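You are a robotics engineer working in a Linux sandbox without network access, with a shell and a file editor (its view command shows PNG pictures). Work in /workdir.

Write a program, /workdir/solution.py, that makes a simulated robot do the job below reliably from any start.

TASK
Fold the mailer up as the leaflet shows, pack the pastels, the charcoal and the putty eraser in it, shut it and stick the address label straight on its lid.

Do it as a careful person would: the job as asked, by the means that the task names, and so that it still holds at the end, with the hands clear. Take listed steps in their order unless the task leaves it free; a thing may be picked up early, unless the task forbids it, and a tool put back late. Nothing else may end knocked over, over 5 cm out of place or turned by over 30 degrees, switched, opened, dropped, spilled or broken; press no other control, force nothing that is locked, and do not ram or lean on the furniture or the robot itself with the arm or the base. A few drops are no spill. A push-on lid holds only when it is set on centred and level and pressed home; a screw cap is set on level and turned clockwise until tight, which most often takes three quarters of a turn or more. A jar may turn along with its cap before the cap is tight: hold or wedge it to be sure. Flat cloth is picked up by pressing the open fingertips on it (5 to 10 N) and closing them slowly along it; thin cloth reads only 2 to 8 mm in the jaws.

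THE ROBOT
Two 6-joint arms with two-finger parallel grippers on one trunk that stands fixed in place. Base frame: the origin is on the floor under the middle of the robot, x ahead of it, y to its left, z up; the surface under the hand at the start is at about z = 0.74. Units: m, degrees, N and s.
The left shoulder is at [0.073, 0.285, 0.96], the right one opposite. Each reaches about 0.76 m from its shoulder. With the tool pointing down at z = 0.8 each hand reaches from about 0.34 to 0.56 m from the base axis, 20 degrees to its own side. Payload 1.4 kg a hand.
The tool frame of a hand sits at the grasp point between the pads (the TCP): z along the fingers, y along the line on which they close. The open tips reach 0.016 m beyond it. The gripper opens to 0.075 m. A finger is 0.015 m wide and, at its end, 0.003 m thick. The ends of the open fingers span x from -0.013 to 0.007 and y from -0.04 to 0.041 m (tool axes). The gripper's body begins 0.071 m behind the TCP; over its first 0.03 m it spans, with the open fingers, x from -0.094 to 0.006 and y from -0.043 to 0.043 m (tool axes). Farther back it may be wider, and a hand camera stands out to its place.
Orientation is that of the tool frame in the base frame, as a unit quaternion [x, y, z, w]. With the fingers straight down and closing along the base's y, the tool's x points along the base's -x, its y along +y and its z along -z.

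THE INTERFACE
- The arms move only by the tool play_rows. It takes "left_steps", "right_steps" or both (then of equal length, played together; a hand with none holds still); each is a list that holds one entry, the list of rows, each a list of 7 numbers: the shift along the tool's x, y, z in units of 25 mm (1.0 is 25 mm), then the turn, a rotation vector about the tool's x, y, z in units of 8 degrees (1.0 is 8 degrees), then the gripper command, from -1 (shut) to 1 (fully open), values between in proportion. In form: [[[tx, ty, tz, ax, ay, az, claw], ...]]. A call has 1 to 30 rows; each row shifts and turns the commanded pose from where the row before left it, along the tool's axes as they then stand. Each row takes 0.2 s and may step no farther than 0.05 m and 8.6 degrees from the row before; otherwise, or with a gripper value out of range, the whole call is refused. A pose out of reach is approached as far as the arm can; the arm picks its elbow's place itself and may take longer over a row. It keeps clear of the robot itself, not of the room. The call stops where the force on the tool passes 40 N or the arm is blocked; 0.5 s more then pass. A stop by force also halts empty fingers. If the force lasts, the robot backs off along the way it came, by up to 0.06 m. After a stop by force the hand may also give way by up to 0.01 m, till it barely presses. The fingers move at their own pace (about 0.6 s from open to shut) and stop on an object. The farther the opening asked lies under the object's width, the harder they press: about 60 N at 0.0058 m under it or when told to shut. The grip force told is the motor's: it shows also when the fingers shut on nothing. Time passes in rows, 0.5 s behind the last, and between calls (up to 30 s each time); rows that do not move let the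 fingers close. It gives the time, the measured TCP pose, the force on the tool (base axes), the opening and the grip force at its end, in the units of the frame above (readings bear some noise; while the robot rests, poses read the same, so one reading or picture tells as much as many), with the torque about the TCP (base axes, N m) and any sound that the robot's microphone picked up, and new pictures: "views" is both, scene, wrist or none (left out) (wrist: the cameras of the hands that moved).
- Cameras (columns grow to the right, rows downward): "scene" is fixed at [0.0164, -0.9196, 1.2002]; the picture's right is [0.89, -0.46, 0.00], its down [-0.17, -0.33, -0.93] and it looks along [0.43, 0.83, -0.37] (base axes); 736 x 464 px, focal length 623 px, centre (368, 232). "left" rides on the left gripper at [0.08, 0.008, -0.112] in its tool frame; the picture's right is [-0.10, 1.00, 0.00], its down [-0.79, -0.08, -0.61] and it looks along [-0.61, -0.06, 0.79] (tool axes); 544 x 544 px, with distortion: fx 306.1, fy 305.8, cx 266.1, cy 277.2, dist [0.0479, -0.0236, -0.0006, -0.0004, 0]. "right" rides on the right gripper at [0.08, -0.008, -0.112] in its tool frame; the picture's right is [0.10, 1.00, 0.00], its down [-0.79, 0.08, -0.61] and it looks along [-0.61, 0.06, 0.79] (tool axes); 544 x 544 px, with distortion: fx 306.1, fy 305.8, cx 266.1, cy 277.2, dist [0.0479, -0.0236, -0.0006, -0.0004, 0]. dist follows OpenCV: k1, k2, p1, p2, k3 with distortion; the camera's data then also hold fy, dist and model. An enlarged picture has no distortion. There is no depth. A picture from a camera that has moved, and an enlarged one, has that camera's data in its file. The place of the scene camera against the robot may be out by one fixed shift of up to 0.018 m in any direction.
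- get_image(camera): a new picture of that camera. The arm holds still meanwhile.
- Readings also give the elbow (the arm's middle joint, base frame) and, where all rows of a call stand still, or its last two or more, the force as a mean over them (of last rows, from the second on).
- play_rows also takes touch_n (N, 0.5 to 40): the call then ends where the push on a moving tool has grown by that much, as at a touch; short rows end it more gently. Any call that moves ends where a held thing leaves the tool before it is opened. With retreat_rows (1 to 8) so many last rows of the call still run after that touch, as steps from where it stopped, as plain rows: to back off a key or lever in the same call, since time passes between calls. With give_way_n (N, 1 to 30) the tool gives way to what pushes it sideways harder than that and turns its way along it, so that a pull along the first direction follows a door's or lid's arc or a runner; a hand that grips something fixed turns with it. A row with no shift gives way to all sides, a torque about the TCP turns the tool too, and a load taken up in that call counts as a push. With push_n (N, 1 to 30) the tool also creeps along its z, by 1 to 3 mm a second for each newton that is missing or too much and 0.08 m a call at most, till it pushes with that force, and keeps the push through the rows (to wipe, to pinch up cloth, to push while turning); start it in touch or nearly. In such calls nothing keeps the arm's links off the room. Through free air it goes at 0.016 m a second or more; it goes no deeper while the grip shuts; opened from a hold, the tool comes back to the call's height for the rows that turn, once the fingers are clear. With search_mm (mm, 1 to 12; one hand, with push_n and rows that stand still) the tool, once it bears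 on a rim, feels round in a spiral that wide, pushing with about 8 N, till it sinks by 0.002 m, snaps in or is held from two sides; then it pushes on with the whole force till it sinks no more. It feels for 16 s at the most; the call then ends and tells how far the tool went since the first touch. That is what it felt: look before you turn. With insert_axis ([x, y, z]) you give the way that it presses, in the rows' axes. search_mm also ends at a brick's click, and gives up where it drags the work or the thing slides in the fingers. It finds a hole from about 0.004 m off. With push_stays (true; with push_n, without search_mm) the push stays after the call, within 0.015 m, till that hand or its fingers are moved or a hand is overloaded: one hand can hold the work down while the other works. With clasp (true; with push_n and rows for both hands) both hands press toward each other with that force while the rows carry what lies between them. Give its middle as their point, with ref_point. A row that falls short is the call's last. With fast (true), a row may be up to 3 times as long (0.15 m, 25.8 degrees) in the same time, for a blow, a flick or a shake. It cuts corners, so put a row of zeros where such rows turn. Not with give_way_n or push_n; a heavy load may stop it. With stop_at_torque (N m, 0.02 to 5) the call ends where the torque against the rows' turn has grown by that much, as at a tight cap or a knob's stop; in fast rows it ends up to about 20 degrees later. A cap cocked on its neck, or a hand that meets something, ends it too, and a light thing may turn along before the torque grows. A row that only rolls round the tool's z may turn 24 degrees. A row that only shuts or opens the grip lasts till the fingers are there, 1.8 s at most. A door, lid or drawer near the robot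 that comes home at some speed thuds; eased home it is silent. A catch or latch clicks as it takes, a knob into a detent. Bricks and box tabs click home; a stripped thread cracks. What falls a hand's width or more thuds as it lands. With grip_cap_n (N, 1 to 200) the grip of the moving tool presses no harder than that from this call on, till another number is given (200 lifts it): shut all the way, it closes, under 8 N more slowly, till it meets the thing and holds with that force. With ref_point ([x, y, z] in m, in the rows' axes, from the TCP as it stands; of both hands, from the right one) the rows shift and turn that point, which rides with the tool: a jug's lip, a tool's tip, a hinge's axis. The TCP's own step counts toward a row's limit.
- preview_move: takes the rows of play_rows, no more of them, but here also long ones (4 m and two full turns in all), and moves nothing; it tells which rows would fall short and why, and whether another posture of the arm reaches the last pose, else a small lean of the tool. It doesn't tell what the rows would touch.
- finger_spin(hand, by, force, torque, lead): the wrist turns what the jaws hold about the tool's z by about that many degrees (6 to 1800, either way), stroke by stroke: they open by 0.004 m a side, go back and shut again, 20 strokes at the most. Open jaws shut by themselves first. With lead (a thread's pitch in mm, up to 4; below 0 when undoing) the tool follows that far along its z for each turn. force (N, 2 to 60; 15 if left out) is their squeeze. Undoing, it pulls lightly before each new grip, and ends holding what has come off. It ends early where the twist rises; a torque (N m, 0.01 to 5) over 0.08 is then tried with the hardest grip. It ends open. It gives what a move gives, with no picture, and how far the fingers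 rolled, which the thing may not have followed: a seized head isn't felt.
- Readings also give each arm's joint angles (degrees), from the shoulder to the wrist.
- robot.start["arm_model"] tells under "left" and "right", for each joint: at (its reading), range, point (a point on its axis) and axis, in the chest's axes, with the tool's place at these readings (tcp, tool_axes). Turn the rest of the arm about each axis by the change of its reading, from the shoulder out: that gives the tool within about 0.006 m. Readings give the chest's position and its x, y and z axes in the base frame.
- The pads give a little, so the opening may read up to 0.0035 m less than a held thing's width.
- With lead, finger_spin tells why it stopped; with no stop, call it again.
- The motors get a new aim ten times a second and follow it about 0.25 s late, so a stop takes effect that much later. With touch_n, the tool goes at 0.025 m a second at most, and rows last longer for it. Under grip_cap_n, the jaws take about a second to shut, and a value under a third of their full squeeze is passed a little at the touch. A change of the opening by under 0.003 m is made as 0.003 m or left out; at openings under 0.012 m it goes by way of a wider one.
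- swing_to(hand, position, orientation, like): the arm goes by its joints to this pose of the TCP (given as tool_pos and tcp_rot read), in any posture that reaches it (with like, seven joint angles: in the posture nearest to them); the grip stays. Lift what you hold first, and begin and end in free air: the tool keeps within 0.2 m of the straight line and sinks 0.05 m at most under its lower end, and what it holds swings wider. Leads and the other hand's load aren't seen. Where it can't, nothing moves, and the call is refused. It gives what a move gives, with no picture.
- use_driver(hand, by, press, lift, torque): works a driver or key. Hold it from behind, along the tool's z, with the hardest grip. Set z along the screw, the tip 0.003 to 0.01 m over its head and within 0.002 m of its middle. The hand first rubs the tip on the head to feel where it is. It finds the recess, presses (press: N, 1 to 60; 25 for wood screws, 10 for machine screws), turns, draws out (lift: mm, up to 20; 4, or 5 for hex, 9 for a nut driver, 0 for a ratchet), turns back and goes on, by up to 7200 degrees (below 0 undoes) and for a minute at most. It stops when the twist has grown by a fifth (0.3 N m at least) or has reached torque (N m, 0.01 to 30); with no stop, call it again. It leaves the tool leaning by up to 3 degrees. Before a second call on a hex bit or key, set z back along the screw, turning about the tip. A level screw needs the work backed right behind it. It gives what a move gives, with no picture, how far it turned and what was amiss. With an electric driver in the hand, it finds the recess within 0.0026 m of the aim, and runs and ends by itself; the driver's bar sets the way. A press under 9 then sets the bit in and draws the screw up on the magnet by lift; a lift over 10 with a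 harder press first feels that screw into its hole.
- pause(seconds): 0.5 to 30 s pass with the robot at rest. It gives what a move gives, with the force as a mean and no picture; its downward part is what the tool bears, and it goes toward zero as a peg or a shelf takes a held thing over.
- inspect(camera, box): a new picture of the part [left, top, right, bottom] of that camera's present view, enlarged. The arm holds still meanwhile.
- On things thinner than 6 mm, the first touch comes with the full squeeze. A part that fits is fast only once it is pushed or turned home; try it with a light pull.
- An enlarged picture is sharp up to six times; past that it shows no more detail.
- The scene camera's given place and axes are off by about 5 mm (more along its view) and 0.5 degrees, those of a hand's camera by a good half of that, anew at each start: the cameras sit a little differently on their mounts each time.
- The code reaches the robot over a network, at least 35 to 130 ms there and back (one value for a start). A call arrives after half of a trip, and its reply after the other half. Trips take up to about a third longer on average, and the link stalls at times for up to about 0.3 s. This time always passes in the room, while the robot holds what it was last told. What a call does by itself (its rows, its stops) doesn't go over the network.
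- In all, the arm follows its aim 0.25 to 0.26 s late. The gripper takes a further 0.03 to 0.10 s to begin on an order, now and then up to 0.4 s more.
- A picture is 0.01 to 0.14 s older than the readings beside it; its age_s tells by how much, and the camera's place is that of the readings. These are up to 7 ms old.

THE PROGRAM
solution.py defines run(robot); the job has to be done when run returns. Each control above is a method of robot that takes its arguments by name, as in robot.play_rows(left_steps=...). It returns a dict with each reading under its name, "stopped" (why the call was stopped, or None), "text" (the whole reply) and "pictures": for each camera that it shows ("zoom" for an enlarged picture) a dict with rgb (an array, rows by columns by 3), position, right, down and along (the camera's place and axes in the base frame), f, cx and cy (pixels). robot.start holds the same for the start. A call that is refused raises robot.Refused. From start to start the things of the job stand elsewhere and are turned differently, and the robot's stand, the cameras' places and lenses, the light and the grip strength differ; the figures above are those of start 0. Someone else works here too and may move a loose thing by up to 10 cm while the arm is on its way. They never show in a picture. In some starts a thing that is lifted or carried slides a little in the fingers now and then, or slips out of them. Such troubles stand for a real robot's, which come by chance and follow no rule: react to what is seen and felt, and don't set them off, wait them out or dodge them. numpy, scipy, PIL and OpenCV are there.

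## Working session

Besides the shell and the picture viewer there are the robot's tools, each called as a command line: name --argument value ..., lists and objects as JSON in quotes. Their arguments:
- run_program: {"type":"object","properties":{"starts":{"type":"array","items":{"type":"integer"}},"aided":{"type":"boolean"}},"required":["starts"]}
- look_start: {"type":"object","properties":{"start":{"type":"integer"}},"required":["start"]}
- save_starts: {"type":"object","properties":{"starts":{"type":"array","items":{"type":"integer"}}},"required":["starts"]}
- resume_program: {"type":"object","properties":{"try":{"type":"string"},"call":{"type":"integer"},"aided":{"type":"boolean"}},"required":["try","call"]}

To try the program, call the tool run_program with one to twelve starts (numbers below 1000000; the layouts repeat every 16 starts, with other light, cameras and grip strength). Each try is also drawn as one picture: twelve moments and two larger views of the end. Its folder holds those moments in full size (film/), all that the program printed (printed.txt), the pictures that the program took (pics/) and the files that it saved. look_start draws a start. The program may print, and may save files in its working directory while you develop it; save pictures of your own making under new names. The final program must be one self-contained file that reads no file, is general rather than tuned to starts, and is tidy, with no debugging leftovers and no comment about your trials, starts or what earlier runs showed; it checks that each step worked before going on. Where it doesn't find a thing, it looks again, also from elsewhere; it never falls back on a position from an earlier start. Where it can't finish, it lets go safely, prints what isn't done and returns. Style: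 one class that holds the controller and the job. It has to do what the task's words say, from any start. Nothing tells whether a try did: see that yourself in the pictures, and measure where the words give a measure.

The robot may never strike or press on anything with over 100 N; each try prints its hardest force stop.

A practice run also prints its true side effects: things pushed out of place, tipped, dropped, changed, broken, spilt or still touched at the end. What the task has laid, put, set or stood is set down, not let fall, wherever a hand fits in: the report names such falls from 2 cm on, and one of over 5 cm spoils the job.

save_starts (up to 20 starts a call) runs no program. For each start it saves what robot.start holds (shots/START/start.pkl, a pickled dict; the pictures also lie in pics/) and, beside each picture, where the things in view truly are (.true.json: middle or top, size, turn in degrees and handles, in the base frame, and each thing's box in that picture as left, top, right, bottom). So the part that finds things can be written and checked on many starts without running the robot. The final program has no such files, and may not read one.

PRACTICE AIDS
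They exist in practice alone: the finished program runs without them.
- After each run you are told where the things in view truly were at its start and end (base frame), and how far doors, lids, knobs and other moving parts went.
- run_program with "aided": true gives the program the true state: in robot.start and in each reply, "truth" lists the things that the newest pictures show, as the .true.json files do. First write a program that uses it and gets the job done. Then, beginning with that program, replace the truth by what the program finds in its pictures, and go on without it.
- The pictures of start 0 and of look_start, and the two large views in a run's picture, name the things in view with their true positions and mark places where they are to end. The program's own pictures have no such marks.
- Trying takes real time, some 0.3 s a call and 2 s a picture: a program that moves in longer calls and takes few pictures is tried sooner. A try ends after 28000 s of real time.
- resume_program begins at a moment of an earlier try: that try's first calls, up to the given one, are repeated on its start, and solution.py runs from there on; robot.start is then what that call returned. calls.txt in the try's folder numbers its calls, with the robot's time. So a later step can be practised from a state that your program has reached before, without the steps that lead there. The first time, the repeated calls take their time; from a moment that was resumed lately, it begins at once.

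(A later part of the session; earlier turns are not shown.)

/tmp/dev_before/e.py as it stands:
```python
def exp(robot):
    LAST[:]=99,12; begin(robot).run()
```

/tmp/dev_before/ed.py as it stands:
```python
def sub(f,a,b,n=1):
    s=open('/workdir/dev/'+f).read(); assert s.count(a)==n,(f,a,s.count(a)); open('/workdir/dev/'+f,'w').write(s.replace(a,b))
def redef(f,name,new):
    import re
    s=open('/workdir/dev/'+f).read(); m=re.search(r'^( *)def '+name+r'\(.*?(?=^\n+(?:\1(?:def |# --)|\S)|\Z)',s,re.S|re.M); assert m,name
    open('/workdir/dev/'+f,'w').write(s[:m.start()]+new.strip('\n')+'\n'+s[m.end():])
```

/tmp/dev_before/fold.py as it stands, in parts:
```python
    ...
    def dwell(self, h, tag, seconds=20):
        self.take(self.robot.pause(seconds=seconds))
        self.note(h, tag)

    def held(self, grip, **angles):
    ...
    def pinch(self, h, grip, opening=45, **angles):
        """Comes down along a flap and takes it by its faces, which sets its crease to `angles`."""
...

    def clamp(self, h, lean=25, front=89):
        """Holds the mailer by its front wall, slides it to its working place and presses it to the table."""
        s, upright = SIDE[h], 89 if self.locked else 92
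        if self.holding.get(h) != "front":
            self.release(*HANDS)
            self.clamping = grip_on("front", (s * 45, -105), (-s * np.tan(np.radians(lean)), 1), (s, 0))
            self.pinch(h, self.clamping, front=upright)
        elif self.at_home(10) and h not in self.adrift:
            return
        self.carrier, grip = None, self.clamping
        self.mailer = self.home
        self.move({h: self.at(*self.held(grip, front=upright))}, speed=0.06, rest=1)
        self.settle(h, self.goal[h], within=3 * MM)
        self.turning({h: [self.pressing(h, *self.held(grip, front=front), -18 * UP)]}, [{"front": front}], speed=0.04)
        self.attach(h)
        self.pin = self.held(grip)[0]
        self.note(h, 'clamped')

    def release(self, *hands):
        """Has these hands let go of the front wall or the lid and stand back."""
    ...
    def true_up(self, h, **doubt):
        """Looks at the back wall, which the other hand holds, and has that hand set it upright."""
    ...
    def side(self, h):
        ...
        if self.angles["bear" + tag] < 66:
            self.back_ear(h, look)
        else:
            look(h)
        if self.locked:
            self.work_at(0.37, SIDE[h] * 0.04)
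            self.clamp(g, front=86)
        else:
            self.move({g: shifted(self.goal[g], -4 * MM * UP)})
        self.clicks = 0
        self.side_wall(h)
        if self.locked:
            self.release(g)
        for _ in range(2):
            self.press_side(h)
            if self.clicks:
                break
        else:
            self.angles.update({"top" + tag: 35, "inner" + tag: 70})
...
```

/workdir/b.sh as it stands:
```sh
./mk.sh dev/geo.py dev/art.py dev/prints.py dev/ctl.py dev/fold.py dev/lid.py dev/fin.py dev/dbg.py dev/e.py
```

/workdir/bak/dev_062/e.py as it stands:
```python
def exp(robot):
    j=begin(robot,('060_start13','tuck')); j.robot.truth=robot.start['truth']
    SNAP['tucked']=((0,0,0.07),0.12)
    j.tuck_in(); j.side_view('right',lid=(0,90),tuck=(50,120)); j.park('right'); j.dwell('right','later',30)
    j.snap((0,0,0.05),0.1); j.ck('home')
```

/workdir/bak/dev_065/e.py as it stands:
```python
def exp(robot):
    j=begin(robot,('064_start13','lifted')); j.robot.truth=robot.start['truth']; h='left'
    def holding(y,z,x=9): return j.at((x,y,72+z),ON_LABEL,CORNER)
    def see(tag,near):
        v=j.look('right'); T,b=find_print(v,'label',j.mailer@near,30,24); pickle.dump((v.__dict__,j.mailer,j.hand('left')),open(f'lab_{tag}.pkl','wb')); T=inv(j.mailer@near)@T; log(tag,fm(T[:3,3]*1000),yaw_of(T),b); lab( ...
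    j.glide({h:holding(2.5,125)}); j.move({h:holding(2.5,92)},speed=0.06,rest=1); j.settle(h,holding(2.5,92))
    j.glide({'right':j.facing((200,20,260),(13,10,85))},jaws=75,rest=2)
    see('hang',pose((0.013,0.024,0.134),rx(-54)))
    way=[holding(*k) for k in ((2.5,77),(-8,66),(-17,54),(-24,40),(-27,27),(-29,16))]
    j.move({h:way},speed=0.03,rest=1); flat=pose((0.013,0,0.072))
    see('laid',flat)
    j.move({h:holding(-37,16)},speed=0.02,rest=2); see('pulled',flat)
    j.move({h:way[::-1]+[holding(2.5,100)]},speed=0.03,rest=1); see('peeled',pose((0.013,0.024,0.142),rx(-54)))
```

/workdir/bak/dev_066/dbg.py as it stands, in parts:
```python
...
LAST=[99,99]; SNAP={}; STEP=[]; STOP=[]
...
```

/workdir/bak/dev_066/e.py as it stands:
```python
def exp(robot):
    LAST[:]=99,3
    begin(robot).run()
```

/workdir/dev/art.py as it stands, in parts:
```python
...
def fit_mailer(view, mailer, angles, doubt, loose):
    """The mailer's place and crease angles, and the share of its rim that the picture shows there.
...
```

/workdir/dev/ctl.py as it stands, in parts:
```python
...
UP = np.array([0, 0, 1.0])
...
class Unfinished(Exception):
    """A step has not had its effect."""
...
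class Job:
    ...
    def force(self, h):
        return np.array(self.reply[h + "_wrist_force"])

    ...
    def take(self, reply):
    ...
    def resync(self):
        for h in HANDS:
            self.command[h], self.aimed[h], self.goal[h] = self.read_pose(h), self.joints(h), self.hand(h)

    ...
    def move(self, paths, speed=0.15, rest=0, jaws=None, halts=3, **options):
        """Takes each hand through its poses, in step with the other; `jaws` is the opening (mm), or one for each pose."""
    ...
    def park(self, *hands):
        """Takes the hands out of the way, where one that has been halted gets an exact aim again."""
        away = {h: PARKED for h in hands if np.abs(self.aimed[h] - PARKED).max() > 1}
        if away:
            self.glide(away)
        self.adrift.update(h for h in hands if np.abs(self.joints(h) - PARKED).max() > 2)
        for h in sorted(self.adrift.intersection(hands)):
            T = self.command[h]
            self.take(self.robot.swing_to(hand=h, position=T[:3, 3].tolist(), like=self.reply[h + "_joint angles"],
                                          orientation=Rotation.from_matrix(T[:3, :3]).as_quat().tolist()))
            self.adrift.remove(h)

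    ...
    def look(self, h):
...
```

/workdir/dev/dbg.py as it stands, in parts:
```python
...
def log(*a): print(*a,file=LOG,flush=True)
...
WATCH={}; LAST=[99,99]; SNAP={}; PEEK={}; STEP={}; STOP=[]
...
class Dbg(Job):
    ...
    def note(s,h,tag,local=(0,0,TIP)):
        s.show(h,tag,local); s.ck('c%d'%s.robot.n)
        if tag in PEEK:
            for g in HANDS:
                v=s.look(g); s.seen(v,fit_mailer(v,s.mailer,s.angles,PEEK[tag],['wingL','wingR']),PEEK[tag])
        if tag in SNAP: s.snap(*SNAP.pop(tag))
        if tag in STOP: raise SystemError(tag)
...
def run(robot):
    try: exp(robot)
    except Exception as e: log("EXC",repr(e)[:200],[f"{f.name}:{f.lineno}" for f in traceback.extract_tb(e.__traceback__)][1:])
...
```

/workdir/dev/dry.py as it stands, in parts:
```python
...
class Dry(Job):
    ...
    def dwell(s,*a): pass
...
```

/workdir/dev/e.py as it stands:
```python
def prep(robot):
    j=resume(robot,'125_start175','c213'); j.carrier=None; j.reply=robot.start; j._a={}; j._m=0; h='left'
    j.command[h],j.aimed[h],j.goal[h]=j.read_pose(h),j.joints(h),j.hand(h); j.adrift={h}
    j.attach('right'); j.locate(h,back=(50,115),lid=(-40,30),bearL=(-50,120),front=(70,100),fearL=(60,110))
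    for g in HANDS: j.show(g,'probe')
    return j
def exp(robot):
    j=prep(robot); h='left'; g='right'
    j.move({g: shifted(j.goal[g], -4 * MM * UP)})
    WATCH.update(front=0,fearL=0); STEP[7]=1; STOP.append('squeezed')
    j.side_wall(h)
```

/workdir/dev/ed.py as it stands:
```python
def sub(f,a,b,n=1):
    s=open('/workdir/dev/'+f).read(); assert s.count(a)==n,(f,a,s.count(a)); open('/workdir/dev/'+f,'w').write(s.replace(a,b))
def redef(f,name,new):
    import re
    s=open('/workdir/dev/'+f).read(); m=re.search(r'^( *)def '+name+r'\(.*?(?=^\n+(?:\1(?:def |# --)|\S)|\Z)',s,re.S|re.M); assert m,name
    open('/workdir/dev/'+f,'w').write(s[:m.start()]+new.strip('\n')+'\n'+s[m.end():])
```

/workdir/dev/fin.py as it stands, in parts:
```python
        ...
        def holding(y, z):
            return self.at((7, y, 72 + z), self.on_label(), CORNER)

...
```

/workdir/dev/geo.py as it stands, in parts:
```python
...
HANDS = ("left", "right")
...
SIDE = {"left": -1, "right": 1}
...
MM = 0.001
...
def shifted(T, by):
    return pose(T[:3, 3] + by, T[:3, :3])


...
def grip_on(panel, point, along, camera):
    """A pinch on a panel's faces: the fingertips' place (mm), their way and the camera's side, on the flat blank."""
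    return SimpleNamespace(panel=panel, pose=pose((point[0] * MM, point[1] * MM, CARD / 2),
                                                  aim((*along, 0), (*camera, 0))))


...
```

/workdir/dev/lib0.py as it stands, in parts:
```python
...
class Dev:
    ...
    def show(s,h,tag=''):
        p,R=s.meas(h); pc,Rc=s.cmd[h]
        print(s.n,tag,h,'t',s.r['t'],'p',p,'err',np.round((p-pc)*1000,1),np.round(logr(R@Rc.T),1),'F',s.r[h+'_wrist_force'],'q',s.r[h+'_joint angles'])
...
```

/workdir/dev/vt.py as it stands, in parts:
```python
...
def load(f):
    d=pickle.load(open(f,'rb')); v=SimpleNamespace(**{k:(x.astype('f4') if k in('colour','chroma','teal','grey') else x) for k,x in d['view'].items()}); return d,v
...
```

```bash
cd /workdir && cat > dev/fronts2.py <<'EOF'
import sys,glob,re
for r in sys.argv[1:]:
    for f in sorted(glob.glob(f'/workdir/runs/{r}_start*/log.txt')):
        a={}; step=-1; out=[]
        for l in open(f):
            m=re.match(r'===== (\d+)',l)
            if m:
                step=int(m[1])
                if 3<=step<=6: out.append(f"|{step}")
                continue
            w=l.split()
            if len(w)<3 or w[0] in '#~' or w[1]=='SEE': continue
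            for k,v in re.findall(r'(front)=(-?\d+)',l):
                if 3<=step<=5: out.append(f"{w[1][:4]}:{v}")
        if '|6' in out: print(f.split('/')[3][9:],' '.join(out))
EOF
python3 dev/fronts2.py 117 123 125; sed -n '/===== 5/,/===== 6/p' runs/125_start175/log.txt | cut -c1-150;  sed -n 158,197p runs/124_start175/calls.txt | awk '{printf "%s:%.1f%s ", $1, $2-p, ($4=="play_rows"?"":$4); p=$2}'; echo; sed -n 158,198p runs/125_start175/calls.txt | awk '{printf "%s:%.1f%s ", $1, $2-p, ($4=="play_rows"?"":$4); p=$2}'; grep -n "def crease_moment" -A8 dev/geo.py
```

```text
144 |3 clam:87 |4 pinc:92 clam:88 |5 clam:92 bent:91 |6
145 |3 clam:87 |4 pinc:92 clam:87 |5 clam:91 bent:90 |6
146 |3 clam:88 |4 pinc:92 clam:88 |5 clam:92 |6
147 |3 pinc:92 clam:90 |4 pinc:91 clam:89 |5 clam:92 bent:90 |6
148 |3 pinc:92 clam:87 |4 pinc:92 clam:87 |5 clam:92 has:91 |6
149 |3 pinc:92 clam:89 |4 pinc:92 clam:88 |5 bent:87 |6
150 |3 pinc:92 clam:87 |4 pinc:92 clam:88 |5 clam:91 prie:92 has:91 bent:90 |6
151 |3 clam:88 |4 pinc:92 clam:87 |5 clam:92 |6
152 |3 pinc:92 clam:88 |4 pinc:92 clam:87 |5 clam:91 |6
153 |3 clam:89 |4 pinc:92 clam:88 |5 clam:92 bent:88 |6
154 |3 pinc:92 clam:88 |4 pinc:92 clam:88 |5 |6
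155 |3 clam:87 |4 pinc:92 clam:88 |5 clam:92 bent:89 |6
156 |3 pinc:92 clam:87 |4 pinc:92 clam:88 |5 |6
157 |3 clam:87 |4 pinc:92 clam:88 |5 clam:92 bent:90 |6
158 |3 pinc:92 clam:88 |4 pinc:91 clam:87 |5 clam:91 bent:90 |6
159 |3 clam:86 |4 pinc:92 clam:87 |5 |6
160 |3 clam:88 |4 pinc:92 clam:87 |5 clam:92 |6
161 |3 clam:87 |4 pinc:92 clam:87 |5 clam:91 prie:92 behi:91 |6
162 |3 pinc:92 clam:88 |4 pinc:92 clam:88 |5 clam:92 prie:92 bent:91 |6
163 |3 clam:88 |4 pinc:92 clam:89 |5 clam:91 |6
164 |3 clam:87 |4 pinc:92 clam:87 |5 clam:92 bent:87 |6
165 |3 pinc:92 clam:88 |4 pinc:92 clam:88 |5 clam:91 prie:92 bent:90 |6
166 |3 clam:87 |4 pinc:92 clam:88 |5 clam:91 prie:92 has:91 bent:89 |6
167 |3 pinc:92 clam:87 |4 pinc:92 clam:88 |5 clam:92 prie:92 bent:91 |6
168 |3 pinc:92 clam:87 |4 pinc:92 clam:87 |5 clam:92 bent:86 |6
173 |3 clam:87 |4 pinc:92 clam:88 |5 clam:92 bent:89 |6
175 |3 clam:88 |4 pinc:92 clam:87 |5 has:89 |6
===== 5 fold up the back wall call 158 t 361.4 20:08:14
162 SEE l 0.82/111 mv -0.1,0.9,0.1 err 0,-9,0 
167 touch l p -107.5,129.5,0.3 d 0,-1,-3 F 0,-0,2 g74 
168 down l p -109.2,128.8,-5.8 d 11,5,-15 F 3,3,24 g74 M(0.373,0.033,0.741,-90.0,t0) 
170 pinned l p -108.7,57.7,-3.5 d 10,4,-18 F -0,-3,27 g70 
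171 lifted l p -107.9,53.8,-4.1 d 7,-6,-13 F 1,4,26 g69 back=7
172 pried l p -107.0,53.7,-5.3 d -4,-47,-24 F -1,1,24 g64 back=36 bearL=6
173 held l p -107.6,82.6,14.6 d -5,-44,-31 F -1,-0,23 g64 
178 SEE l 0.80/219 mv -0.7,-0.9,0.4 err 2,-8,-0 back=10
180 behind l p -116.3,131.4,4.9 d 0,-1,-2 F -1,-3,1 g0 M(0.371,0.035,0.742,-89.0,t0) back=11 bearL=0 lid=-2
181 hooked 1 l p -112.0,52.9,58.3 d -23,-51,-59 F -2,1,17 g0 M(0.371,0.035,0.741,-89.0,t0) back=97 bearL=7
186 SEE r 0.82/238 mv -3.3,-1.4,0.3 err -2,-9,0 back=97 lid=-2 bearL=0(8)
189 pinched r p 76.3,45.6,127.0 d -0,-1,-1 F -0,1,1 g2 M(0.37,0.035,0.743,-89.0,t1) bearL=8 outerL=1
193 has it r p 77.3,27.6,117.5 d 16,-27,-19 F 3,2,12 g2 M(0.37,0.036,0.741,-90.0,t0) back=107 front=89 lid=-12
195 bent r p 79.6,-23.8,89.5 d 20,-27,-24 F 3,-0,11 g2 M(0.362,0.033,0.741,-90.0,t0) back=146 bearR=-22 lid=-43
196 propped r p 79.9,64.3,116.2 d 13,1,-15 F 1,-5,7 g2 M(0.361,0.033,0.741,-90.0,t0) back=95 bearR=-10 lid=-31 wingR=1
===== 6 roll in one side call 196 t 470.3 20:12:11
158:361.2get_image 159:3.9 160:5.4 161:1.6 162:0.0get_image 163:1.4 164:1.0 165:1.0 166:2.1 167:0.8 168:6.8 169:1.4 170:3.9 171:8.6pause 172:2.3 173:1.0 174:3.0 175:1.4 176:0.0get_image 177:1.4 178:1.1 179:1.1 180:4.5 181:2.1 182:1.0 183:5.4 184:2.8 185:0.1get_image 186:4.2 187:1.6 188:1.8 189:2.1 190:1.0 191:1.4 192:5.0 193:2.2 194:20.5pause 195:4.0 196:3.8 197:0.1get_image 
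158:361.4get_image 159:4.0 160:5.4 161:1.6 162:0.0get_image 163:1.4 164:1.0 165:1.0 166:0.9 167:1.0 168:2.2 169:0.8 170:6.7 171:1.5 172:3.5 173:8.6pause 174:2.4 175:0.9 176:3.0 177:1.4 178:0.1get_image 179:1.2 180:1.4 181:4.4 182:2.2 183:1.0 184:5.4 185:2.7 186:0.1get_image 187:3.2 188:1.6 189:1.8 190:2.2 191:1.2 192:1.3 193:5.0 194:2.2 195:20.6pause 196:4.0 197:3.8 198:0.0get_image 171:def crease_moment(name, angle, rest=0.0):
172-    """What it takes (N m) to bend a crease from where it rests to this angle."""
173-    give = angle - rest
174-    return PANELS[name].stiffness * np.sign(give) * min(abs(give), max(20, abs(angle) / 2))
175-
176-
177-def grip_on(panel, point, along, camera):
178-    """A pinch on a panel's faces: the fingertips' place (mm), their way and the camera's side, on the flat blank."""
179-    return SimpleNamespace(panel=panel, pose=pose((point[0] * MM, point[1] * MM, CARD / 2),
```

```bash
cd /workdir && python3 - <<'EOF'
s=open('/workdir/dev/e.py').read()
s=s[:s.index('def exp')]+'''def exp(robot):
    j=prep(robot); h='left'; g='right'; s=-1
    WATCH.update(front=0,fearL=0)
    j.pinch(h, grip_on("front", (s * 45, -105), (-s * np.tan(np.radians(25)), 1), (s, 0)), front=93)
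    j.dwell(h,'set',10)
    j.release(h)
    j.true_up(h,front=(70,100))
    for k in HANDS: j.show(k,'after')
    j.dwell(h,'later',30)
'''
open('/workdir/dev/e.py','w').write(s)
EOF
./b.sh
```

```text
built
```

resume_program --try "124_start175" --call 215 --aided true

```text
start 175: the program ran to its end; ended at 588 s after 15 calls; force stops 0; side effects: kit mailer lid is still touched; kit mailer right dust is still touched; picture: runs/135_start175/film.png
truly, at the start (base frame, m): mailer middle [0.332, 0.062, 0.741], turned -100.0 degrees; pastels middle [0.384, -0.338, 0.757], turned -84.0 degrees; mailer inside top [0.336, 0.062, 0.743], turned -100.0 degrees; charcoal middle [0.309, -0.342, 0.756], turned -90.0 degrees; putty eraser middle [0.245, -0.356, 0.756], turned -79.0 degrees; label middle [0.298, 0.38, 0.815], turned -90.0 degrees; mailer front wall middle [0.24, 0.08, 0.741], turned to 0.0 degrees (shut 90.0, open 0.0); mailer right front ear middle [0.219, -0.04, 0.741], turned to -0.0 degrees (shut 90.0, open 0.0); mailer right outer wall middle [0.308, -0.069, 0.741], turned to -0.0 degrees (shut 90.0, open 0.0); mailer right wall top middle [0.301, -0.108, 0.741], turned to 0.0 degrees (shut 90.0, open 0.0); mailer back wall middle [0.425, 0.045, 0.741], turned to -0.0 degrees (shut 90.0, open 0.0); mailer left front ear middle [0.263, 0.199, 0.741], turned to -0.0 degrees (shut 90.0, open 0.0); mailer right back ear middle [0.402, -0.074, 0.741], turned to 0.0 degrees (shut 90.0, open 0.0); mailer left outer wall middle [0.357, 0.194, 0.741], turned to -0.0 degrees (shut 90.0, open 0.0); mailer right inner wall middle [0.294, -0.145, 0.741], turned to 0.0 degrees (shut 90.0, open 0.0); mailer left back ear middle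 [0.446, 0.165, 0.741], turned to 0.0 degrees (shut 90.0, open 0.0)
truly, at the end (base frame, m): mailer middle [0.349, 0.031, 0.742], turned -92.0 degrees; pastels middle [0.384, -0.338, 0.757], turned -84.0 degrees; mailer inside top [0.353, 0.031, 0.743], turned -92.0 degrees; charcoal middle [0.309, -0.342, 0.756], turned -90.0 degrees; putty eraser middle [0.245, -0.356, 0.756], turned -79.0 degrees; label middle [0.298, 0.38, 0.815], turned -90.0 degrees; mailer right lid wing middle [0.434, -0.086, 0.863], turned to 0.0 degrees (shut 90.0, open 0.0); mailer lid middle [0.439, 0.028, 0.863], turned to -24.9 degrees (shut 90.0, open 0.0); mailer right back ear middle [0.41, -0.092, 0.775], turned to -10.8 degrees (shut 90.0, open 0.0); mailer tuck flap middle [0.481, 0.026, 0.942], turned to -0.7 degrees (shut 90.0, open 0.0); mailer back wall middle [0.41, 0.029, 0.777], turned to 87.1 degrees (shut 90.0, open 0.0); mailer right front ear middle [0.314, -0.066, 0.775], turned to 83.9 degrees (shut 90.0, open 0.0); mailer right outer wall middle [0.344, -0.103, 0.742], turned to 0.2 degrees (shut 90.0, open 0.0); mailer left lid wing middle [0.443, 0.141, 0.863], turned to -0.7 degrees (shut 90.0, open 0.0); mailer right wall top middle [0.343, -0.142, 0.742], turned to 0.1 degrees (shut 90.0, open 0.0); mailer left front ear middle [0.321, 0.128, 0.775], turned to 88.4 degrees (shut 90.0, open 0.0)
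truly, parts that move: mailer front wall turns from 90 (shut) to 0 (open) degrees: 0 at the start, 0 to 92.3 on the way, 92.2 at the end; mailer right front ear turns from 90 (shut) to 0 (open) degrees: -0 at the start, -0 to 83.9 on the way, 83.9 at the end; mailer right outer wall turns from 90 (shut) to 0 (open) degrees: -0 at the start, -0 to 0.3 on the way, 0.2 at the end; mailer right wall top turns from 90 (shut) to 0 (open) degrees: 0 at the start, 0 to 0.2 on the way, 0.1 at the end; mailer back wall turns from 90 (shut) to 0 (open) degrees: -0 at the start, -0 to 87.1 on the way, 87.1 at the end; mailer left front ear turns from 90 (shut) to 0 (open) degrees: -0 at the start, -0 to 88.4 on the way, 88.4 at the end; mailer right back ear turns from 90 (shut) to 0 (open) degrees: 0 at the start, -10.8 to 0 on the way, -10.8 at the end; mailer left outer wall turns from 90 (shut) to 0 (open) degrees: -0 at the start, -0 to 0.4 on the way, 0.3 at the end
```

```bash
cd /workdir; d=$(ls -d runs/*_start175 | sort | tail -1); cat $d/log.txt | cut -c1-230
```

```text
214 SEE l 0.81/293 mv -1.1,-1.4,0.5 err 2,-11,-0 front=82 back=88 lid=-26 bearR=0(-11) fearL=89 bearL=87
214 probe l p -151.1,-40.0,187.2 d 0,0,0 F -1,0,-3 g0 M(0.354,0.03,0.742,-91.0,t0) back=87 bearR=-11 fearL=88 fearR=84 lid=-24 wingR=1
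214 probe r p 76.7,90.0,116.7 d 13,5,-15 F -1,1,8 g2 
   ~ 215 fearL 88.4 glide<pinch<exp
   ~ 215 front 81.4 glide<pinch<exp
   ~ 217 front 92.3 turning<turning<pinch
217 pinched l p -48.6,-59.4,48.0 d 2,4,-1 F -1,-7,5 g2 M(0.348,0.03,0.742,-91.0,t0) back=83 bearL=86 front=92 lid=-20
218 set l p -48.4,-59.4,47.9 d 2,3,-0 F -2,-5,4 g2 
224 SEE l 0.92/324 mv -0.9,-2.4,-0.2 err 3,-8,-0 front=92 back=83 lid=-24(-19) bearR=0(-11)
227 SEE l 0.93/335 mv -0.8,1.3,-0.8 err 3,-7,-0 front=92 back=88 lid=-29(-25) bearR=0(-11)
227 after l p -153.7,-43.9,187.6 d 2,0,1 F 2,3,1 g35 M(0.349,0.031,0.742,-92.0,t0) back=87 lid=-25
227 after r p 77.5,86.7,115.7 d 11,5,-14 F -2,6,9 g2 
228 later l p -153.7,-43.8,187.6 d 2,0,1 F 0,4,1 g35 wingR=0
```

```bash
cd /workdir && grep -H "TROUBLE stopped" runs/1[0-2][0-9]_start*/log.txt runs/09[0-9]_start*/log.txt 2>/dev/null | sed -E 's/runs\///; s/\/log.txt:/ /; s/TROUBLE stopped in //; s/: the force on the tool passed its limit at//; s/\(the readings.*measured on//' | cut -c1-170; ls runs/135_start175/view* runs/125_start175/view* | head -5; python3 - <<'EOF'
import pickle,numpy as np,os,time
os.chdir('/tmp')
src=''.join(open(f'/workdir/dev/{n}.py').read() for n in 'geo art prints'.split()); exec(src)
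d=pickle.load(open('/workdir/runs/135_start175/view_214.pkl','rb'))
v=SimpleNamespace(**{k:(x.astype('f4') if getattr(x,'dtype',0)==np.float16 else x) for k,x in d['view'].items()})
for f in (92,87):
  for doubt in (dict(back=(50,115),lid=(-40,30),bearL=(-50,120)),):
    a={**d['angles'],'front':f}; loose=[n for n,x in a.items() if abs(x)>3]
    t=time.time(); fit=fit_mailer(v,d['mailer'],a,doubt,loose); print(f,fit.share,fit.angles['front'],time.time()-t)
EOF
```

```text
100_start9 90 row 14 (left hand) 62 N e ['front_wall:1301', 'pry:1103', 'turning:2033', 'turning:1153', 'move:819', 'after_halt:832', 'require:701']
100_start9 403 row 4 (right hand) 40 N e ['pack:1771', 'put_in:1743', 'pick:1732', 'feel_down:1718', 'move:819', 'after_halt:832', 'require:701']
100_start9 421 row 4 (right hand) 42 N e ['pack:1771', 'put_in:1743', 'pick:1732', 'feel_down:1718', 'move:819', 'after_halt:832', 'require:701']
100_start9 439 row 4 (right hand) 46 N e ['pack:1771', 'put_in:1743', 'pick:1732', 'feel_down:1718', 'move:819', 'after_halt:832', 'require:701']
102_start9 406 row 4 (right hand) 42 N e ['pack:1799', 'put_in:1777', 'take_hold:1737', 'feel_down:1725', 'move:825', 'after_halt:838', 'require:707']
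102_start9 426 row 4 (right hand) 46 N e ['pack:1799', 'put_in:1777', 'take_hold:1737', 'feel_down:1725', 'move:825', 'after_halt:838', 'require:707']
102_start9 446 row 4 (right hand) 46 N e ['pack:1799', 'put_in:1777', 'take_hold:1737', 'feel_down:1725', 'move:825', 'after_halt:838', 'require:707']
105_start109 327 row 23 (right hand) 49 N  ['side:1531', 'side_wall:1500', 'roll_side:1479', 'trace:1444', 'turning:2065', 'turning:1161', 'move:827', 'after_halt:840', '
105_start93 53 row 14 (left hand) 63 N e ['front_wall:1309', 'pry:1111', 'turning:2065', 'turning:1161', 'move:827', 'after_halt:840', 'require:707']
105_start95 157 row 4 (left hand) 40 N e ['back_wall:1354', 'withdraw:1167', 'move:827', 'after_halt:840', 'require:707']
107_start95 181 row 5 (right hand) 53 N e ['back_wall:1350', 'clamp:1255', 'pinch:1210', 'move:827', 'after_halt:840', 'require:707']
110_start114 63 row 14 (right hand) 62 N  ['front_wall:1309', 'pry:1111', 'turning:2077', 'turning:1161', 'move:827', 'after_halt:840', 'require:707']
110_start115 56 row 11 (left hand) 46 N e ['front_wall:1309', 'pry:1100', 'move:827', 'after_halt:840', 'require:707']
110_start115 72 row 11 (left hand) 45 N e ['front_wall:1309', 'pry:1100', 'move:827', 'after_halt:840', 'require:707']
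110_start115 89 row 11 (left hand) 44 N e ['front_wall:1309', 'pry:1100', 'move:827', 'after_halt:840', 'require:707']
110_start115 104 row 11 (left hand) 43 N e ['front_wall:1309', 'pry:1100', 'move:827', 'after_halt:840', 'require:707']
110_start116 132 row 8 (left hand) 40 N e ['back_wall:1355', 'pry:1100', 'move:827', 'after_halt:840', 'require:707']
110_start116 306 row 4 (left hand) 40 N e ['side:1539', 'side_wall:1508', 'roll_side:1489', 'trace:1452', 'turning:2077', 'turning:1161', 'move:827', 'after_halt:840', 'r
111_start115 60 row 2 (left hand) 42 N e ['front_wall:1309', 'pry:1100', 'mv:2161', 'move:827', 'after_halt:840', 'require:707']
112_start115 216 row 22 (left hand) 52 N e ['side:1542', 'side_wall:1511', 'roll_side:1490', 'trace:1455', 'turning:2080', 'turning:1164', 'move:827', 'after_halt:840', '
113_start120 51 row 1 (left hand) 40 N e ['front_wall:1312', 'pry:1107', 'jaws:878', 'move:827', 'after_halt:840', 'require:707']
117_start152 313 row 24 (right hand) 46 N  ['side:1542', 'side_wall:1511', 'roll_side:1490', 'trace:1455', 'turning:2082', 'turning:1164', 'move:827', 'after_halt:840', '
117_start155 556 row 2 (left hand) 40 N e ['shut:1701', 'tuck_in:1668', 'clamp:1264', 'settle:900', 'move:827', 'after_halt:840', 'require:707']
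118_start145 230 row 22 (left hand) 46 N e ['side:1551', 'side_wall:1518', 'roll_side:1492', 'trace:1457', 'turning:2103', 'turning:1164', 'move:827', 'after_halt:840', '
118_start145 253 row 22 (left hand) 51 N e ['side:1551', 'side_wall:1518', 'roll_side:1492', 'trace:1457', 'turning:2103', 'turning:1164', 'move:827', 'after_halt:840', '
118_start145 276 row 23 (left hand) 44 N e ['side:1551', 'side_wall:1518', 'roll_side:1492', 'trace:1457', 'turning:2103', 'turning:1164', 'move:827', 'after_halt:840', '
093_start15 430 row 7 (right hand) 40 N e ['let_go:1871', 'move:811', 'after_halt:824', 'require:693']
093_start4 62 row 1 (left hand) 40 N e ['front_wall:1290', 'pry:1085', 'jaws:860', 'move:811', 'after_halt:824', 'require:693']
runs/125_start175/view_032.pkl
runs/125_start175/view_051.pkl
runs/125_start175/view_053.pkl
runs/125_start175/view_060.pkl
runs/125_start175/view_062.pkl
92 0.85 82.09458054011486 1.1184313297271729
87 0.815068493150685 81.94215397475685 1.2972066402435303
```

```bash
cd /workdir && python3 - <<'EOF'
exec(open('/workdir/dev/ed.py').read())
sub('fold.py','''        self.take(self.robot.pause(seconds=seconds))
        self.note(h, tag)
''','''        loads = {g: self.force(g)[2] for g in HANDS}
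        self.take(self.robot.pause(seconds=seconds))
        self.note(h, tag)
        if any(load - self.force(g)[2] > 14 for g, load in loads.items()):
            self.adrift.update(HANDS)
            self.resync()
            raise Unfinished("an arm has given up its press")
''')
sub('ctl.py','max() > 2)\n','max() > 2.5)\n')
sub('fold.py','''        s, upright = SIDE[h], 89 if self.locked else 92
        if self.holding.get(h) != "front":
            self.release(*HANDS)
            self.clamping = grip_on("front", (s * 45, -105), (-s * np.tan(np.radians(lean)), 1), (s, 0))
            self.pinch(h, self.clamping, front=upright)
''','''        upright = 89 if self.locked else 92
        if self.holding.get(h) != "front":
            self.release(*HANDS)
            self.pinch_front(h, upright, lean)
''')
sub('fold.py','''    def clamp(self''','''    def pinch_front(self, h, angle, lean=25):
        s = SIDE[h]
        self.clamping = grip_on("front", (s * 45, -105), (-s * np.tan(np.radians(lean)), 1), (s, 0))
        self.pinch(h, self.clamping, front=angle)

    def clamp(self''')
sub('fold.py','''        else:
            self.move({g: shifted(self.goal[g], -4 * MM * UP)})
''','''        else:
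            if self.angles["front"] < 87:
                self.pinch_front(h, 91)
                self.release(h)
                look(h)
            self.move({g: shifted(self.goal[g], -4 * MM * UP)})
''')
EOF
cat > dev/labs.py <<'EOF'
import sys,glob,re,numpy as np
for r in sys.argv[1:]:
    for f in sorted(glob.glob(f'/workdir/runs/{r}_start*/log.txt')):
        t=open(f).read()
        if 'on lid' not in t: continue
        M=[float(x) for x in re.findall(r'M\(([-\d.]+),([-\d.]+),[-\d.]+,([-\d.]+)',t)[-1]]
        L=[float(x) for x in re.findall(r'SIGHT label .* true ([-\d,]+)',t)[-1].split(',')]
        d=np.array(L[:2])-np.array(M[:2])*1000; a=np.radians(M[2]); R=np.array([[np.cos(a),np.sin(a)],[-np.sin(a),np.cos(a)]])
        u=t[t.rindex('===== 16'):]
        print(f.split('/')[3][9:],np.round(R@d),L[3]-M[2],re.findall(r'on lid (.*)',t)[-1][:22],'slip',re.findall(r'slip (.*)',u)[-1][:29],'left' if 'left the tool' in u else '',len(re.findall(r'M\(',u)))
EOF
python3 dev/labs.py 113 117 123;  sed -n '/===== 16/,/===== 17/p' runs/123_start156/log.txt | cut -c1-170
```

```text
120 [9. 1.] 0.0 [10.035 -0.999] 2.0 slip [-3.506  6.916  3.322] 4.1025  1
121 [ 9. -0.] 0.0 [8. 0.] 2.000000000000 slip [-4.391  5.06   2.827] 2.4909  1
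124 [8. 1.] 2.0 [8.745 2.886] 3.500000 slip [-8.764  7.625  3.901] 6.9738  3
126 [ 9. -1.] 1.0 [ 9.    -3.991] 0.4999 slip [-1.109  2.202  0.822] 0.8256  2
129 [7. 2.] 2.0 [ 8.113 -0.154] 3.0000 slip [-0.461  0.893  0.095] 2.0737  2
130 [5. 1.] 0.0 [9.    0.026] 1.499999 slip [-6.078  4.783  4.849] 4.2604  3
131 [-2.  1.] 1.0 [ 4. -2.] 1.9999999999 slip [1.1   3.069 2.037] 3.0356896  3
133 [-0.  1.] 1.0 [6.748 2.773] 2.999999 slip [-7.944  3.879  2.304] 2.1282  2
135 [2. 1.] 1.0 [2.999 0.044] 2.5 slip [-0.32   3.584  2.889] 2.9442  2
136 [ 9. -3.] 1.0 [ 9.017 -4.982] 1.0 slip [-3.438  5.142  3.269] 2.9931  2
138 [-0.  1.] 0.0 [6.999 4.044] 2.499999 slip [-5.131  2.266  1.84 ] 2.0425  3
142 [ 6. -2.] 0.0 [ 7.    -3.991] 0.5000 slip [1.465 3.069 1.427] 3.0229102  3
144 [5. 4.] -1.0 [7.974 3.   ] 1.500000 slip [-1.919  1.392  1.889] 1.4076 left 2
146 [9. 3.] -2.0 [10.009  1.   ] 0.4999 slip [-1.439  4.124  3.653] 0.2888  1
147 [5. 0.] 0.0 [ 8.999 -1.965] 2.0000 slip [ 1.487 -1.025  0.014] 1.3008  2
148 [5. 3.] 1.0 [8. 2.] 2.500000000000 slip [-7.591  3.578  2.7  ] 3.2722  3
149 [8. 1.] 1.0 [8.999 4.044] 2.499999 slip [-10.267   1.74    3.203] 3.0  4
150 [9. 1.] 0.0 [7.001 1.965] 2.000000 slip [-2.373  7.05   2.85 ] 4.1791  1
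151 [10. -1.] 0.0 [ 8.964 -0.966] 2.0000 slip [1.055 1.778 1.582] 2.5102267  1
152 [11. -3.] -1.0 [12. -4.] 2.1211292204 slip [-3.563  0.085  1.809] 2.7462  1
153 [9. 1.] 0.0 [8. 2.] 2.000000000000 slip [-1.211  5.185  2.01 ] 2.6426  1
154 [3. 5.] 1.0 [6.999 4.044] 2.500000 slip [-6.418  6.353  2.993] 2.4779  3
156 [6. 3.] 0.0 [10.  4.] 1.9999999999 slip [-6.869  7.253  3.03 ] 2.8570  2
157 [5. 1.] -1.0 [10.009  1.   ] 0.5000 slip [-9.286  8.979  6.154] 4.3916  2
158 [8. 3.] 0.0 [7.965 0.999] 1.999999 slip [0.275 4.521 1.601] 2.6463599  2
159 [8. 4.] 0.0 [10.  4.] 2.9999999999 slip [-7.764  3.861  2.488] 1.8943  3
160 [10.  1.] -1.0 [ 8.974 -1.027] 1.4999 slip [-0.667  2.331  0.6  ] 1.9617  2
161 [1. 1.] 0.0 [8. 0.] 2.499999999999 slip [2.382 4.387 1.11 ] 1.7091961  1
162 [5. 2.] -2.0 [10.  0.] 0.4999999999 slip [-4.808  4.544  4.968] 3.1289  1
163 [7. 0.] 0.0 [8.999 0.044] 2.500000 slip [1.97  5.494 1.805] 1.5102485  2
164 [6. 2.] 1.0 [4.759 2.564] 3.000000 slip [-9.156  7.936  4.714] 5.6692  3
165 [-1.  5.] 1.0 [4.55  4.553] 2.999999 slip [-6.79   3.635  3.086] 4.4629  4
166 [6. 1.] 0.0 [7.036 0.966] 2.000000 slip [0.906 3.149 2.124] 0.6440116 left 1
167 [11.  0.] 0.0 [10. -0.] 0.9999999999 slip [-4.578  6.081  4.061] 3.9747  1
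===== 16 lay the label on the lid call 522 t 1273.5 18:32:49
524 SEE r 0.91/181 mv 3.8,0.9,0.5 err 6,-6,1 
536 SEE r 0.74/277 mv -4.1,-3.0,0.1 err 4,-4,0 
538 SIGHT label -0.05 452,47,-137 true 298,380,815,-90,0
539 SEE r 0.72/272 mv 1.3,-3.7,-0.2 err 6,-8,-0 
541 SIGHT label 0.88 291,377,-90 true 298,380,815,-90,0
   # 543 preview short: row 9, 10, 11 (row 9: the arm would meet the robot's body; short by 0.003 m and 0.0 degrees; no clear posture reaches the last pose from here; it 
   # 544 preview l short: row 10, 11 (row 10: the arm would meet the robot's body; short by 0.018 m and 0.0 degrees; no clear posture reaches the last pose from here; it 
   # 545 preview ll short: row 10, 11 (row 10: the arm would meet the robot's body; short by 0.014 m and 0.0 degrees; no clear posture reaches the last pose from here; it
   # 546 preview l short: row 10, 11 (row 10: the arm would meet the robot's body; short by 0.008 m and 0.0 degrees; no clear posture reaches the last pose from here; it 
550 label off [-2.857 -0.263  2.136] 38 -8
552 at label l p -305.7,-199.1,76.6 d -1,3,1 F 3,-1,2 g50 M(0.393,0.048,0.741,-102.0,t0) 
554 label pinched l p -302.7,-193.5,93.5 d -3,-5,-6 F -3,-2,4 g0 
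558 slip [-6.869  7.253  3.03 ] 2.857011298375591
559 ready l p 10.3,6.8,160.4 d 1,1,1 F -0,1,3 g0 M(0.392,0.044,0.741,-102.0,t0) 
560 laid l p 11.9,-30.2,94.4 d 1,2,0 F -0,0,5 g0 
===== 17 press the label on call 567 t 1349.2 18:34:41
```

```bash
cd /workdir && python3 - <<'EOF'
s=open('/workdir/dev/e.py').read()
s=s[:s.index('def exp')]+'''def exp(robot):
    j=prep(robot); LAST[:]=7,1; j.run(6)
'''
open('/workdir/dev/e.py','w').write(s)
EOF
./b.sh
```

```text
built
```

resume_program --try "124_start175" --call 215 --aided true

```text
start 175: the program ran to its end; ended at 664 s after 66 calls; force stops 0; side effects: none; picture: runs/136_start175/film.png
truly, at the start (base frame, m): mailer middle [0.332, 0.062, 0.741], turned -100.0 degrees; pastels middle [0.384, -0.338, 0.757], turned -84.0 degrees; mailer inside top [0.336, 0.062, 0.743], turned -100.0 degrees; charcoal middle [0.309, -0.342, 0.756], turned -90.0 degrees; putty eraser middle [0.245, -0.356, 0.756], turned -79.0 degrees; label middle [0.298, 0.38, 0.815], turned -90.0 degrees; mailer front wall middle [0.24, 0.08, 0.741], turned to 0.0 degrees (shut 90.0, open 0.0); mailer right front ear middle [0.219, -0.04, 0.741], turned to -0.0 degrees (shut 90.0, open 0.0); mailer right outer wall middle [0.308, -0.069, 0.741], turned to -0.0 degrees (shut 90.0, open 0.0); mailer right wall top middle [0.301, -0.108, 0.741], turned to 0.0 degrees (shut 90.0, open 0.0); mailer back wall middle [0.425, 0.045, 0.741], turned to -0.0 degrees (shut 90.0, open 0.0); mailer left front ear middle [0.263, 0.199, 0.741], turned to -0.0 degrees (shut 90.0, open 0.0); mailer right back ear middle [0.402, -0.074, 0.741], turned to 0.0 degrees (shut 90.0, open 0.0); mailer left outer wall middle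 [0.357, 0.194, 0.741], turned to -0.0 degrees (shut 90.0, open 0.0); mailer right inner wall middle [0.294, -0.145, 0.741], turned to 0.0 degrees (shut 90.0, open 0.0); mailer left back ear middle [0.446, 0.165, 0.741], turned to 0.0 degrees (shut 90.0, open 0.0)
truly, at the end (base frame, m): mailer middle [0.348, 0.031, 0.741], turned -91.0 degrees; pastels middle [0.384, -0.338, 0.757], turned -84.0 degrees; mailer inside top [0.352, 0.03, 0.743], turned -91.0 degrees; charcoal middle [0.309, -0.342, 0.756], turned -90.0 degrees; putty eraser middle [0.245, -0.356, 0.756], turned -79.0 degrees; label middle [0.298, 0.38, 0.815], turned -90.0 degrees; mailer left wall top middle [0.351, 0.126, 0.813], turned to 86.7 degrees (shut 90.0, open 0.0); mailer left lid wing middle [0.433, 0.142, 0.865], turned to -0.6 degrees (shut 90.0, open 0.0); mailer left outer wall middle [0.351, 0.129, 0.777], turned to 89.6 degrees (shut 90.0, open 0.0); mailer left inner wall middle [0.351, 0.122, 0.778], turned to 92.7 degrees (shut 90.0, open 0.0); mailer lid middle [0.43, 0.029, 0.865], turned to -23.7 degrees (shut 90.0, open 0.0); mailer tuck flap middle [0.466, 0.028, 0.947], turned to -0.7 degrees (shut 90.0, open 0.0); picking board middle [0.319, -0.342, 0.744], turned -87.0 degrees; mailer front wall middle [0.29, 0.032, 0.777], turned to 90.7 degrees (shut 90.0, open 0.0); label feeder middle [0.324, 0.38, 0.777], turned -90.0 degrees; mailer back wall middle [0.407, 0.029, 0.777], turned to 90.1 degrees (shut 90.0, open 0.0)
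truly, parts that move: mailer front wall turns from 90 (shut) to 0 (open) degrees: 0 at the start, 0 to 91.5 on the way, 90.7 at the end; mailer right front ear turns from 90 (shut) to 0 (open) degrees: -0 at the start, -0 to 83.9 on the way, 83.8 at the end; mailer right outer wall turns from 90 (shut) to 0 (open) degrees: -0 at the start, -0 to 0.3 on the way, 0 at the end; mailer right wall top turns from 90 (shut) to 0 (open) degrees: 0 at the start, 0 to 0.2 on the way, 0.1 at the end; mailer back wall turns from 90 (shut) to 0 (open) degrees: -0 at the start, -0 to 90.3 on the way, 90.1 at the end; mailer left front ear turns from 90 (shut) to 0 (open) degrees: -0 at the start, -0 to 89.9 on the way, 89.5 at the end; mailer right back ear turns from 90 (shut) to 0 (open) degrees: 0 at the start, -10.8 to 0 on the way, -10.8 at the end; mailer left outer wall turns from 90 (shut) to 0 (open) degrees: -0 at the start, -0 to 90.3 on the way, 89.6 at the end
```

```bash
cd /workdir; d=$(ls -d runs/*_start175 | sort | tail -1); cat $d/log.txt | cut -c1-170 | tail -n +4
```

```text
===== 6 roll in one side call 214 t 523.8 21:59:38
216 SEE l 0.86/284 mv -0.5,0.3,0.1 err 2,-11,-0 back=88 lid=-26 bearR=0(-11)
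219 slid home r p 75.8,81.8,122.1 d 2,-1,-3 F 0,-8,1 g2 M(0.369,0.036,0.744,-92.0,t2) back=82 lid=-22 wingR=0
220 rehomed r p 81.1,61.0,116.4 d 12,4,-15 F -1,4,8 g2 M(0.355,0.032,0.742,-92.0,t0) back=90 lid=-28
222 SEE l 0.84/330 mv 0.8,-20.3,-1.6 err 3,-9,0 back=91 lid=-29 bearR=0(-11) bearL=87
225 pinched l p -47.9,-60.4,47.3 d 2,3,0 F 0,-4,0 g2 M(0.35,0.031,0.742,-92.0,t0) back=88 bearL=86 front=92 lid=-26
231 SEE l 0.91/302 mv -0.2,-3.1,-0.3 err 3,-8,-0 back=87 lid=-29(-25) bearR=0(-11)
236 SEE l 0.97/108 mv -2.2,3.3,0.0 err 0,-7,-0 bearR=0(-11)
241 touch l p -247.6,-8.9,-1.5 d 3,3,-2 F -0,-1,7 g73 back=88 lid=-27
242 down l p -249.1,-15.1,-4.5 d -19,-22,-5 F -1,-2,28 g73 
244 pinned l p -176.2,-15.3,-3.7 d -19,-23,-11 F 1,-1,27 g72 
245 lifted l p -174.3,-15.1,-2.3 d -14,-24,-9 F -1,0,22 g70 innerL=6
246 pried l p -170.9,-10.9,-2.0 d 24,-20,-18 F -5,1,25 g63 M(0.35,0.031,0.741,-92.0,t0) bearL=92 innerL=40
247 held l p -198.0,-6.0,22.0 d 22,-19,-23 F -4,3,24 g63 
251 SEE l 0.97/165 mv -0.6,-1.9,-0.1 err -0,-8,-0 lid=-30(-26) bearR=0(-11) innerL=19
254 behind l p -215.4,-9.1,6.8 d 3,2,-0 F -1,-3,2 g72 M(0.35,0.031,0.742,-92.0,t0) bearL=86 innerL=19 lid=-26
256 raised l p -190.5,-8.9,88.6 d 2,1,1 F 1,-4,0 g49 M(0.35,0.03,0.742,-92.0,t0) innerL=22 outerL=32 topL=1
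258 inserted l p -154.6,-23.1,39.5 d 3,1,-1 F -0,-1,2 g36 
260 pinched l p -153.8,-23.9,38.1 d 3,4,0 F -4,-4,5 g2 M(0.35,0.029,0.741,-92.0,t0) back=90 innerL=3 lid=-28 topL=21
261 creased l p -141.6,-19.6,142.7 d 2,-2,2 F 1,1,-3 g48 M(0.35,0.029,0.742,-92.0,t0) innerL=15 topL=44
263 forked l p -79.7,-7.8,18.6 d -4,0,-2 F -2,-2,3 g32 M(0.35,0.029,0.741,-92.0,t0) bearL=90 fearL=90 front=91 innerL=58 outerL=90 topL=99
265 squeezed l p -91.2,-7.2,13.8 d -4,-1,-1 F -1,-3,4 g8 innerL=110 topL=70
   # 267 play_rows  heard: click, click
267 slid l p -92.1,-9.2,10.9 d -12,-19,-8 F 1,-0,18 g9 innerL=100 topL=81
272 pressed l p -96.8,-7.8,68.9 d 8,-20,-12 F -1,0,23 g0 innerL=93 topL=87
279 SEE l 0.88/328 mv 1.3,3.3,0.7 err 3,-5,-1 lid=-22
===== 7 roll in the other side call 279 t 663.5 22:05:20
EXC SystemError('last') ['exp:2202', 'run:2058', 'starting:2103']
```

```bash
cd /workdir && echo 'def exp(robot): LAST[:]=99,12; begin(robot).run()' > dev/e.py && mkdir -p bak/dev_137 && cp dev/*.py bak/dev_137/ && python3 dev/final.py && cp solution.py bak/final_137.py && ./b.sh
```

```text
2017 lines
built
```

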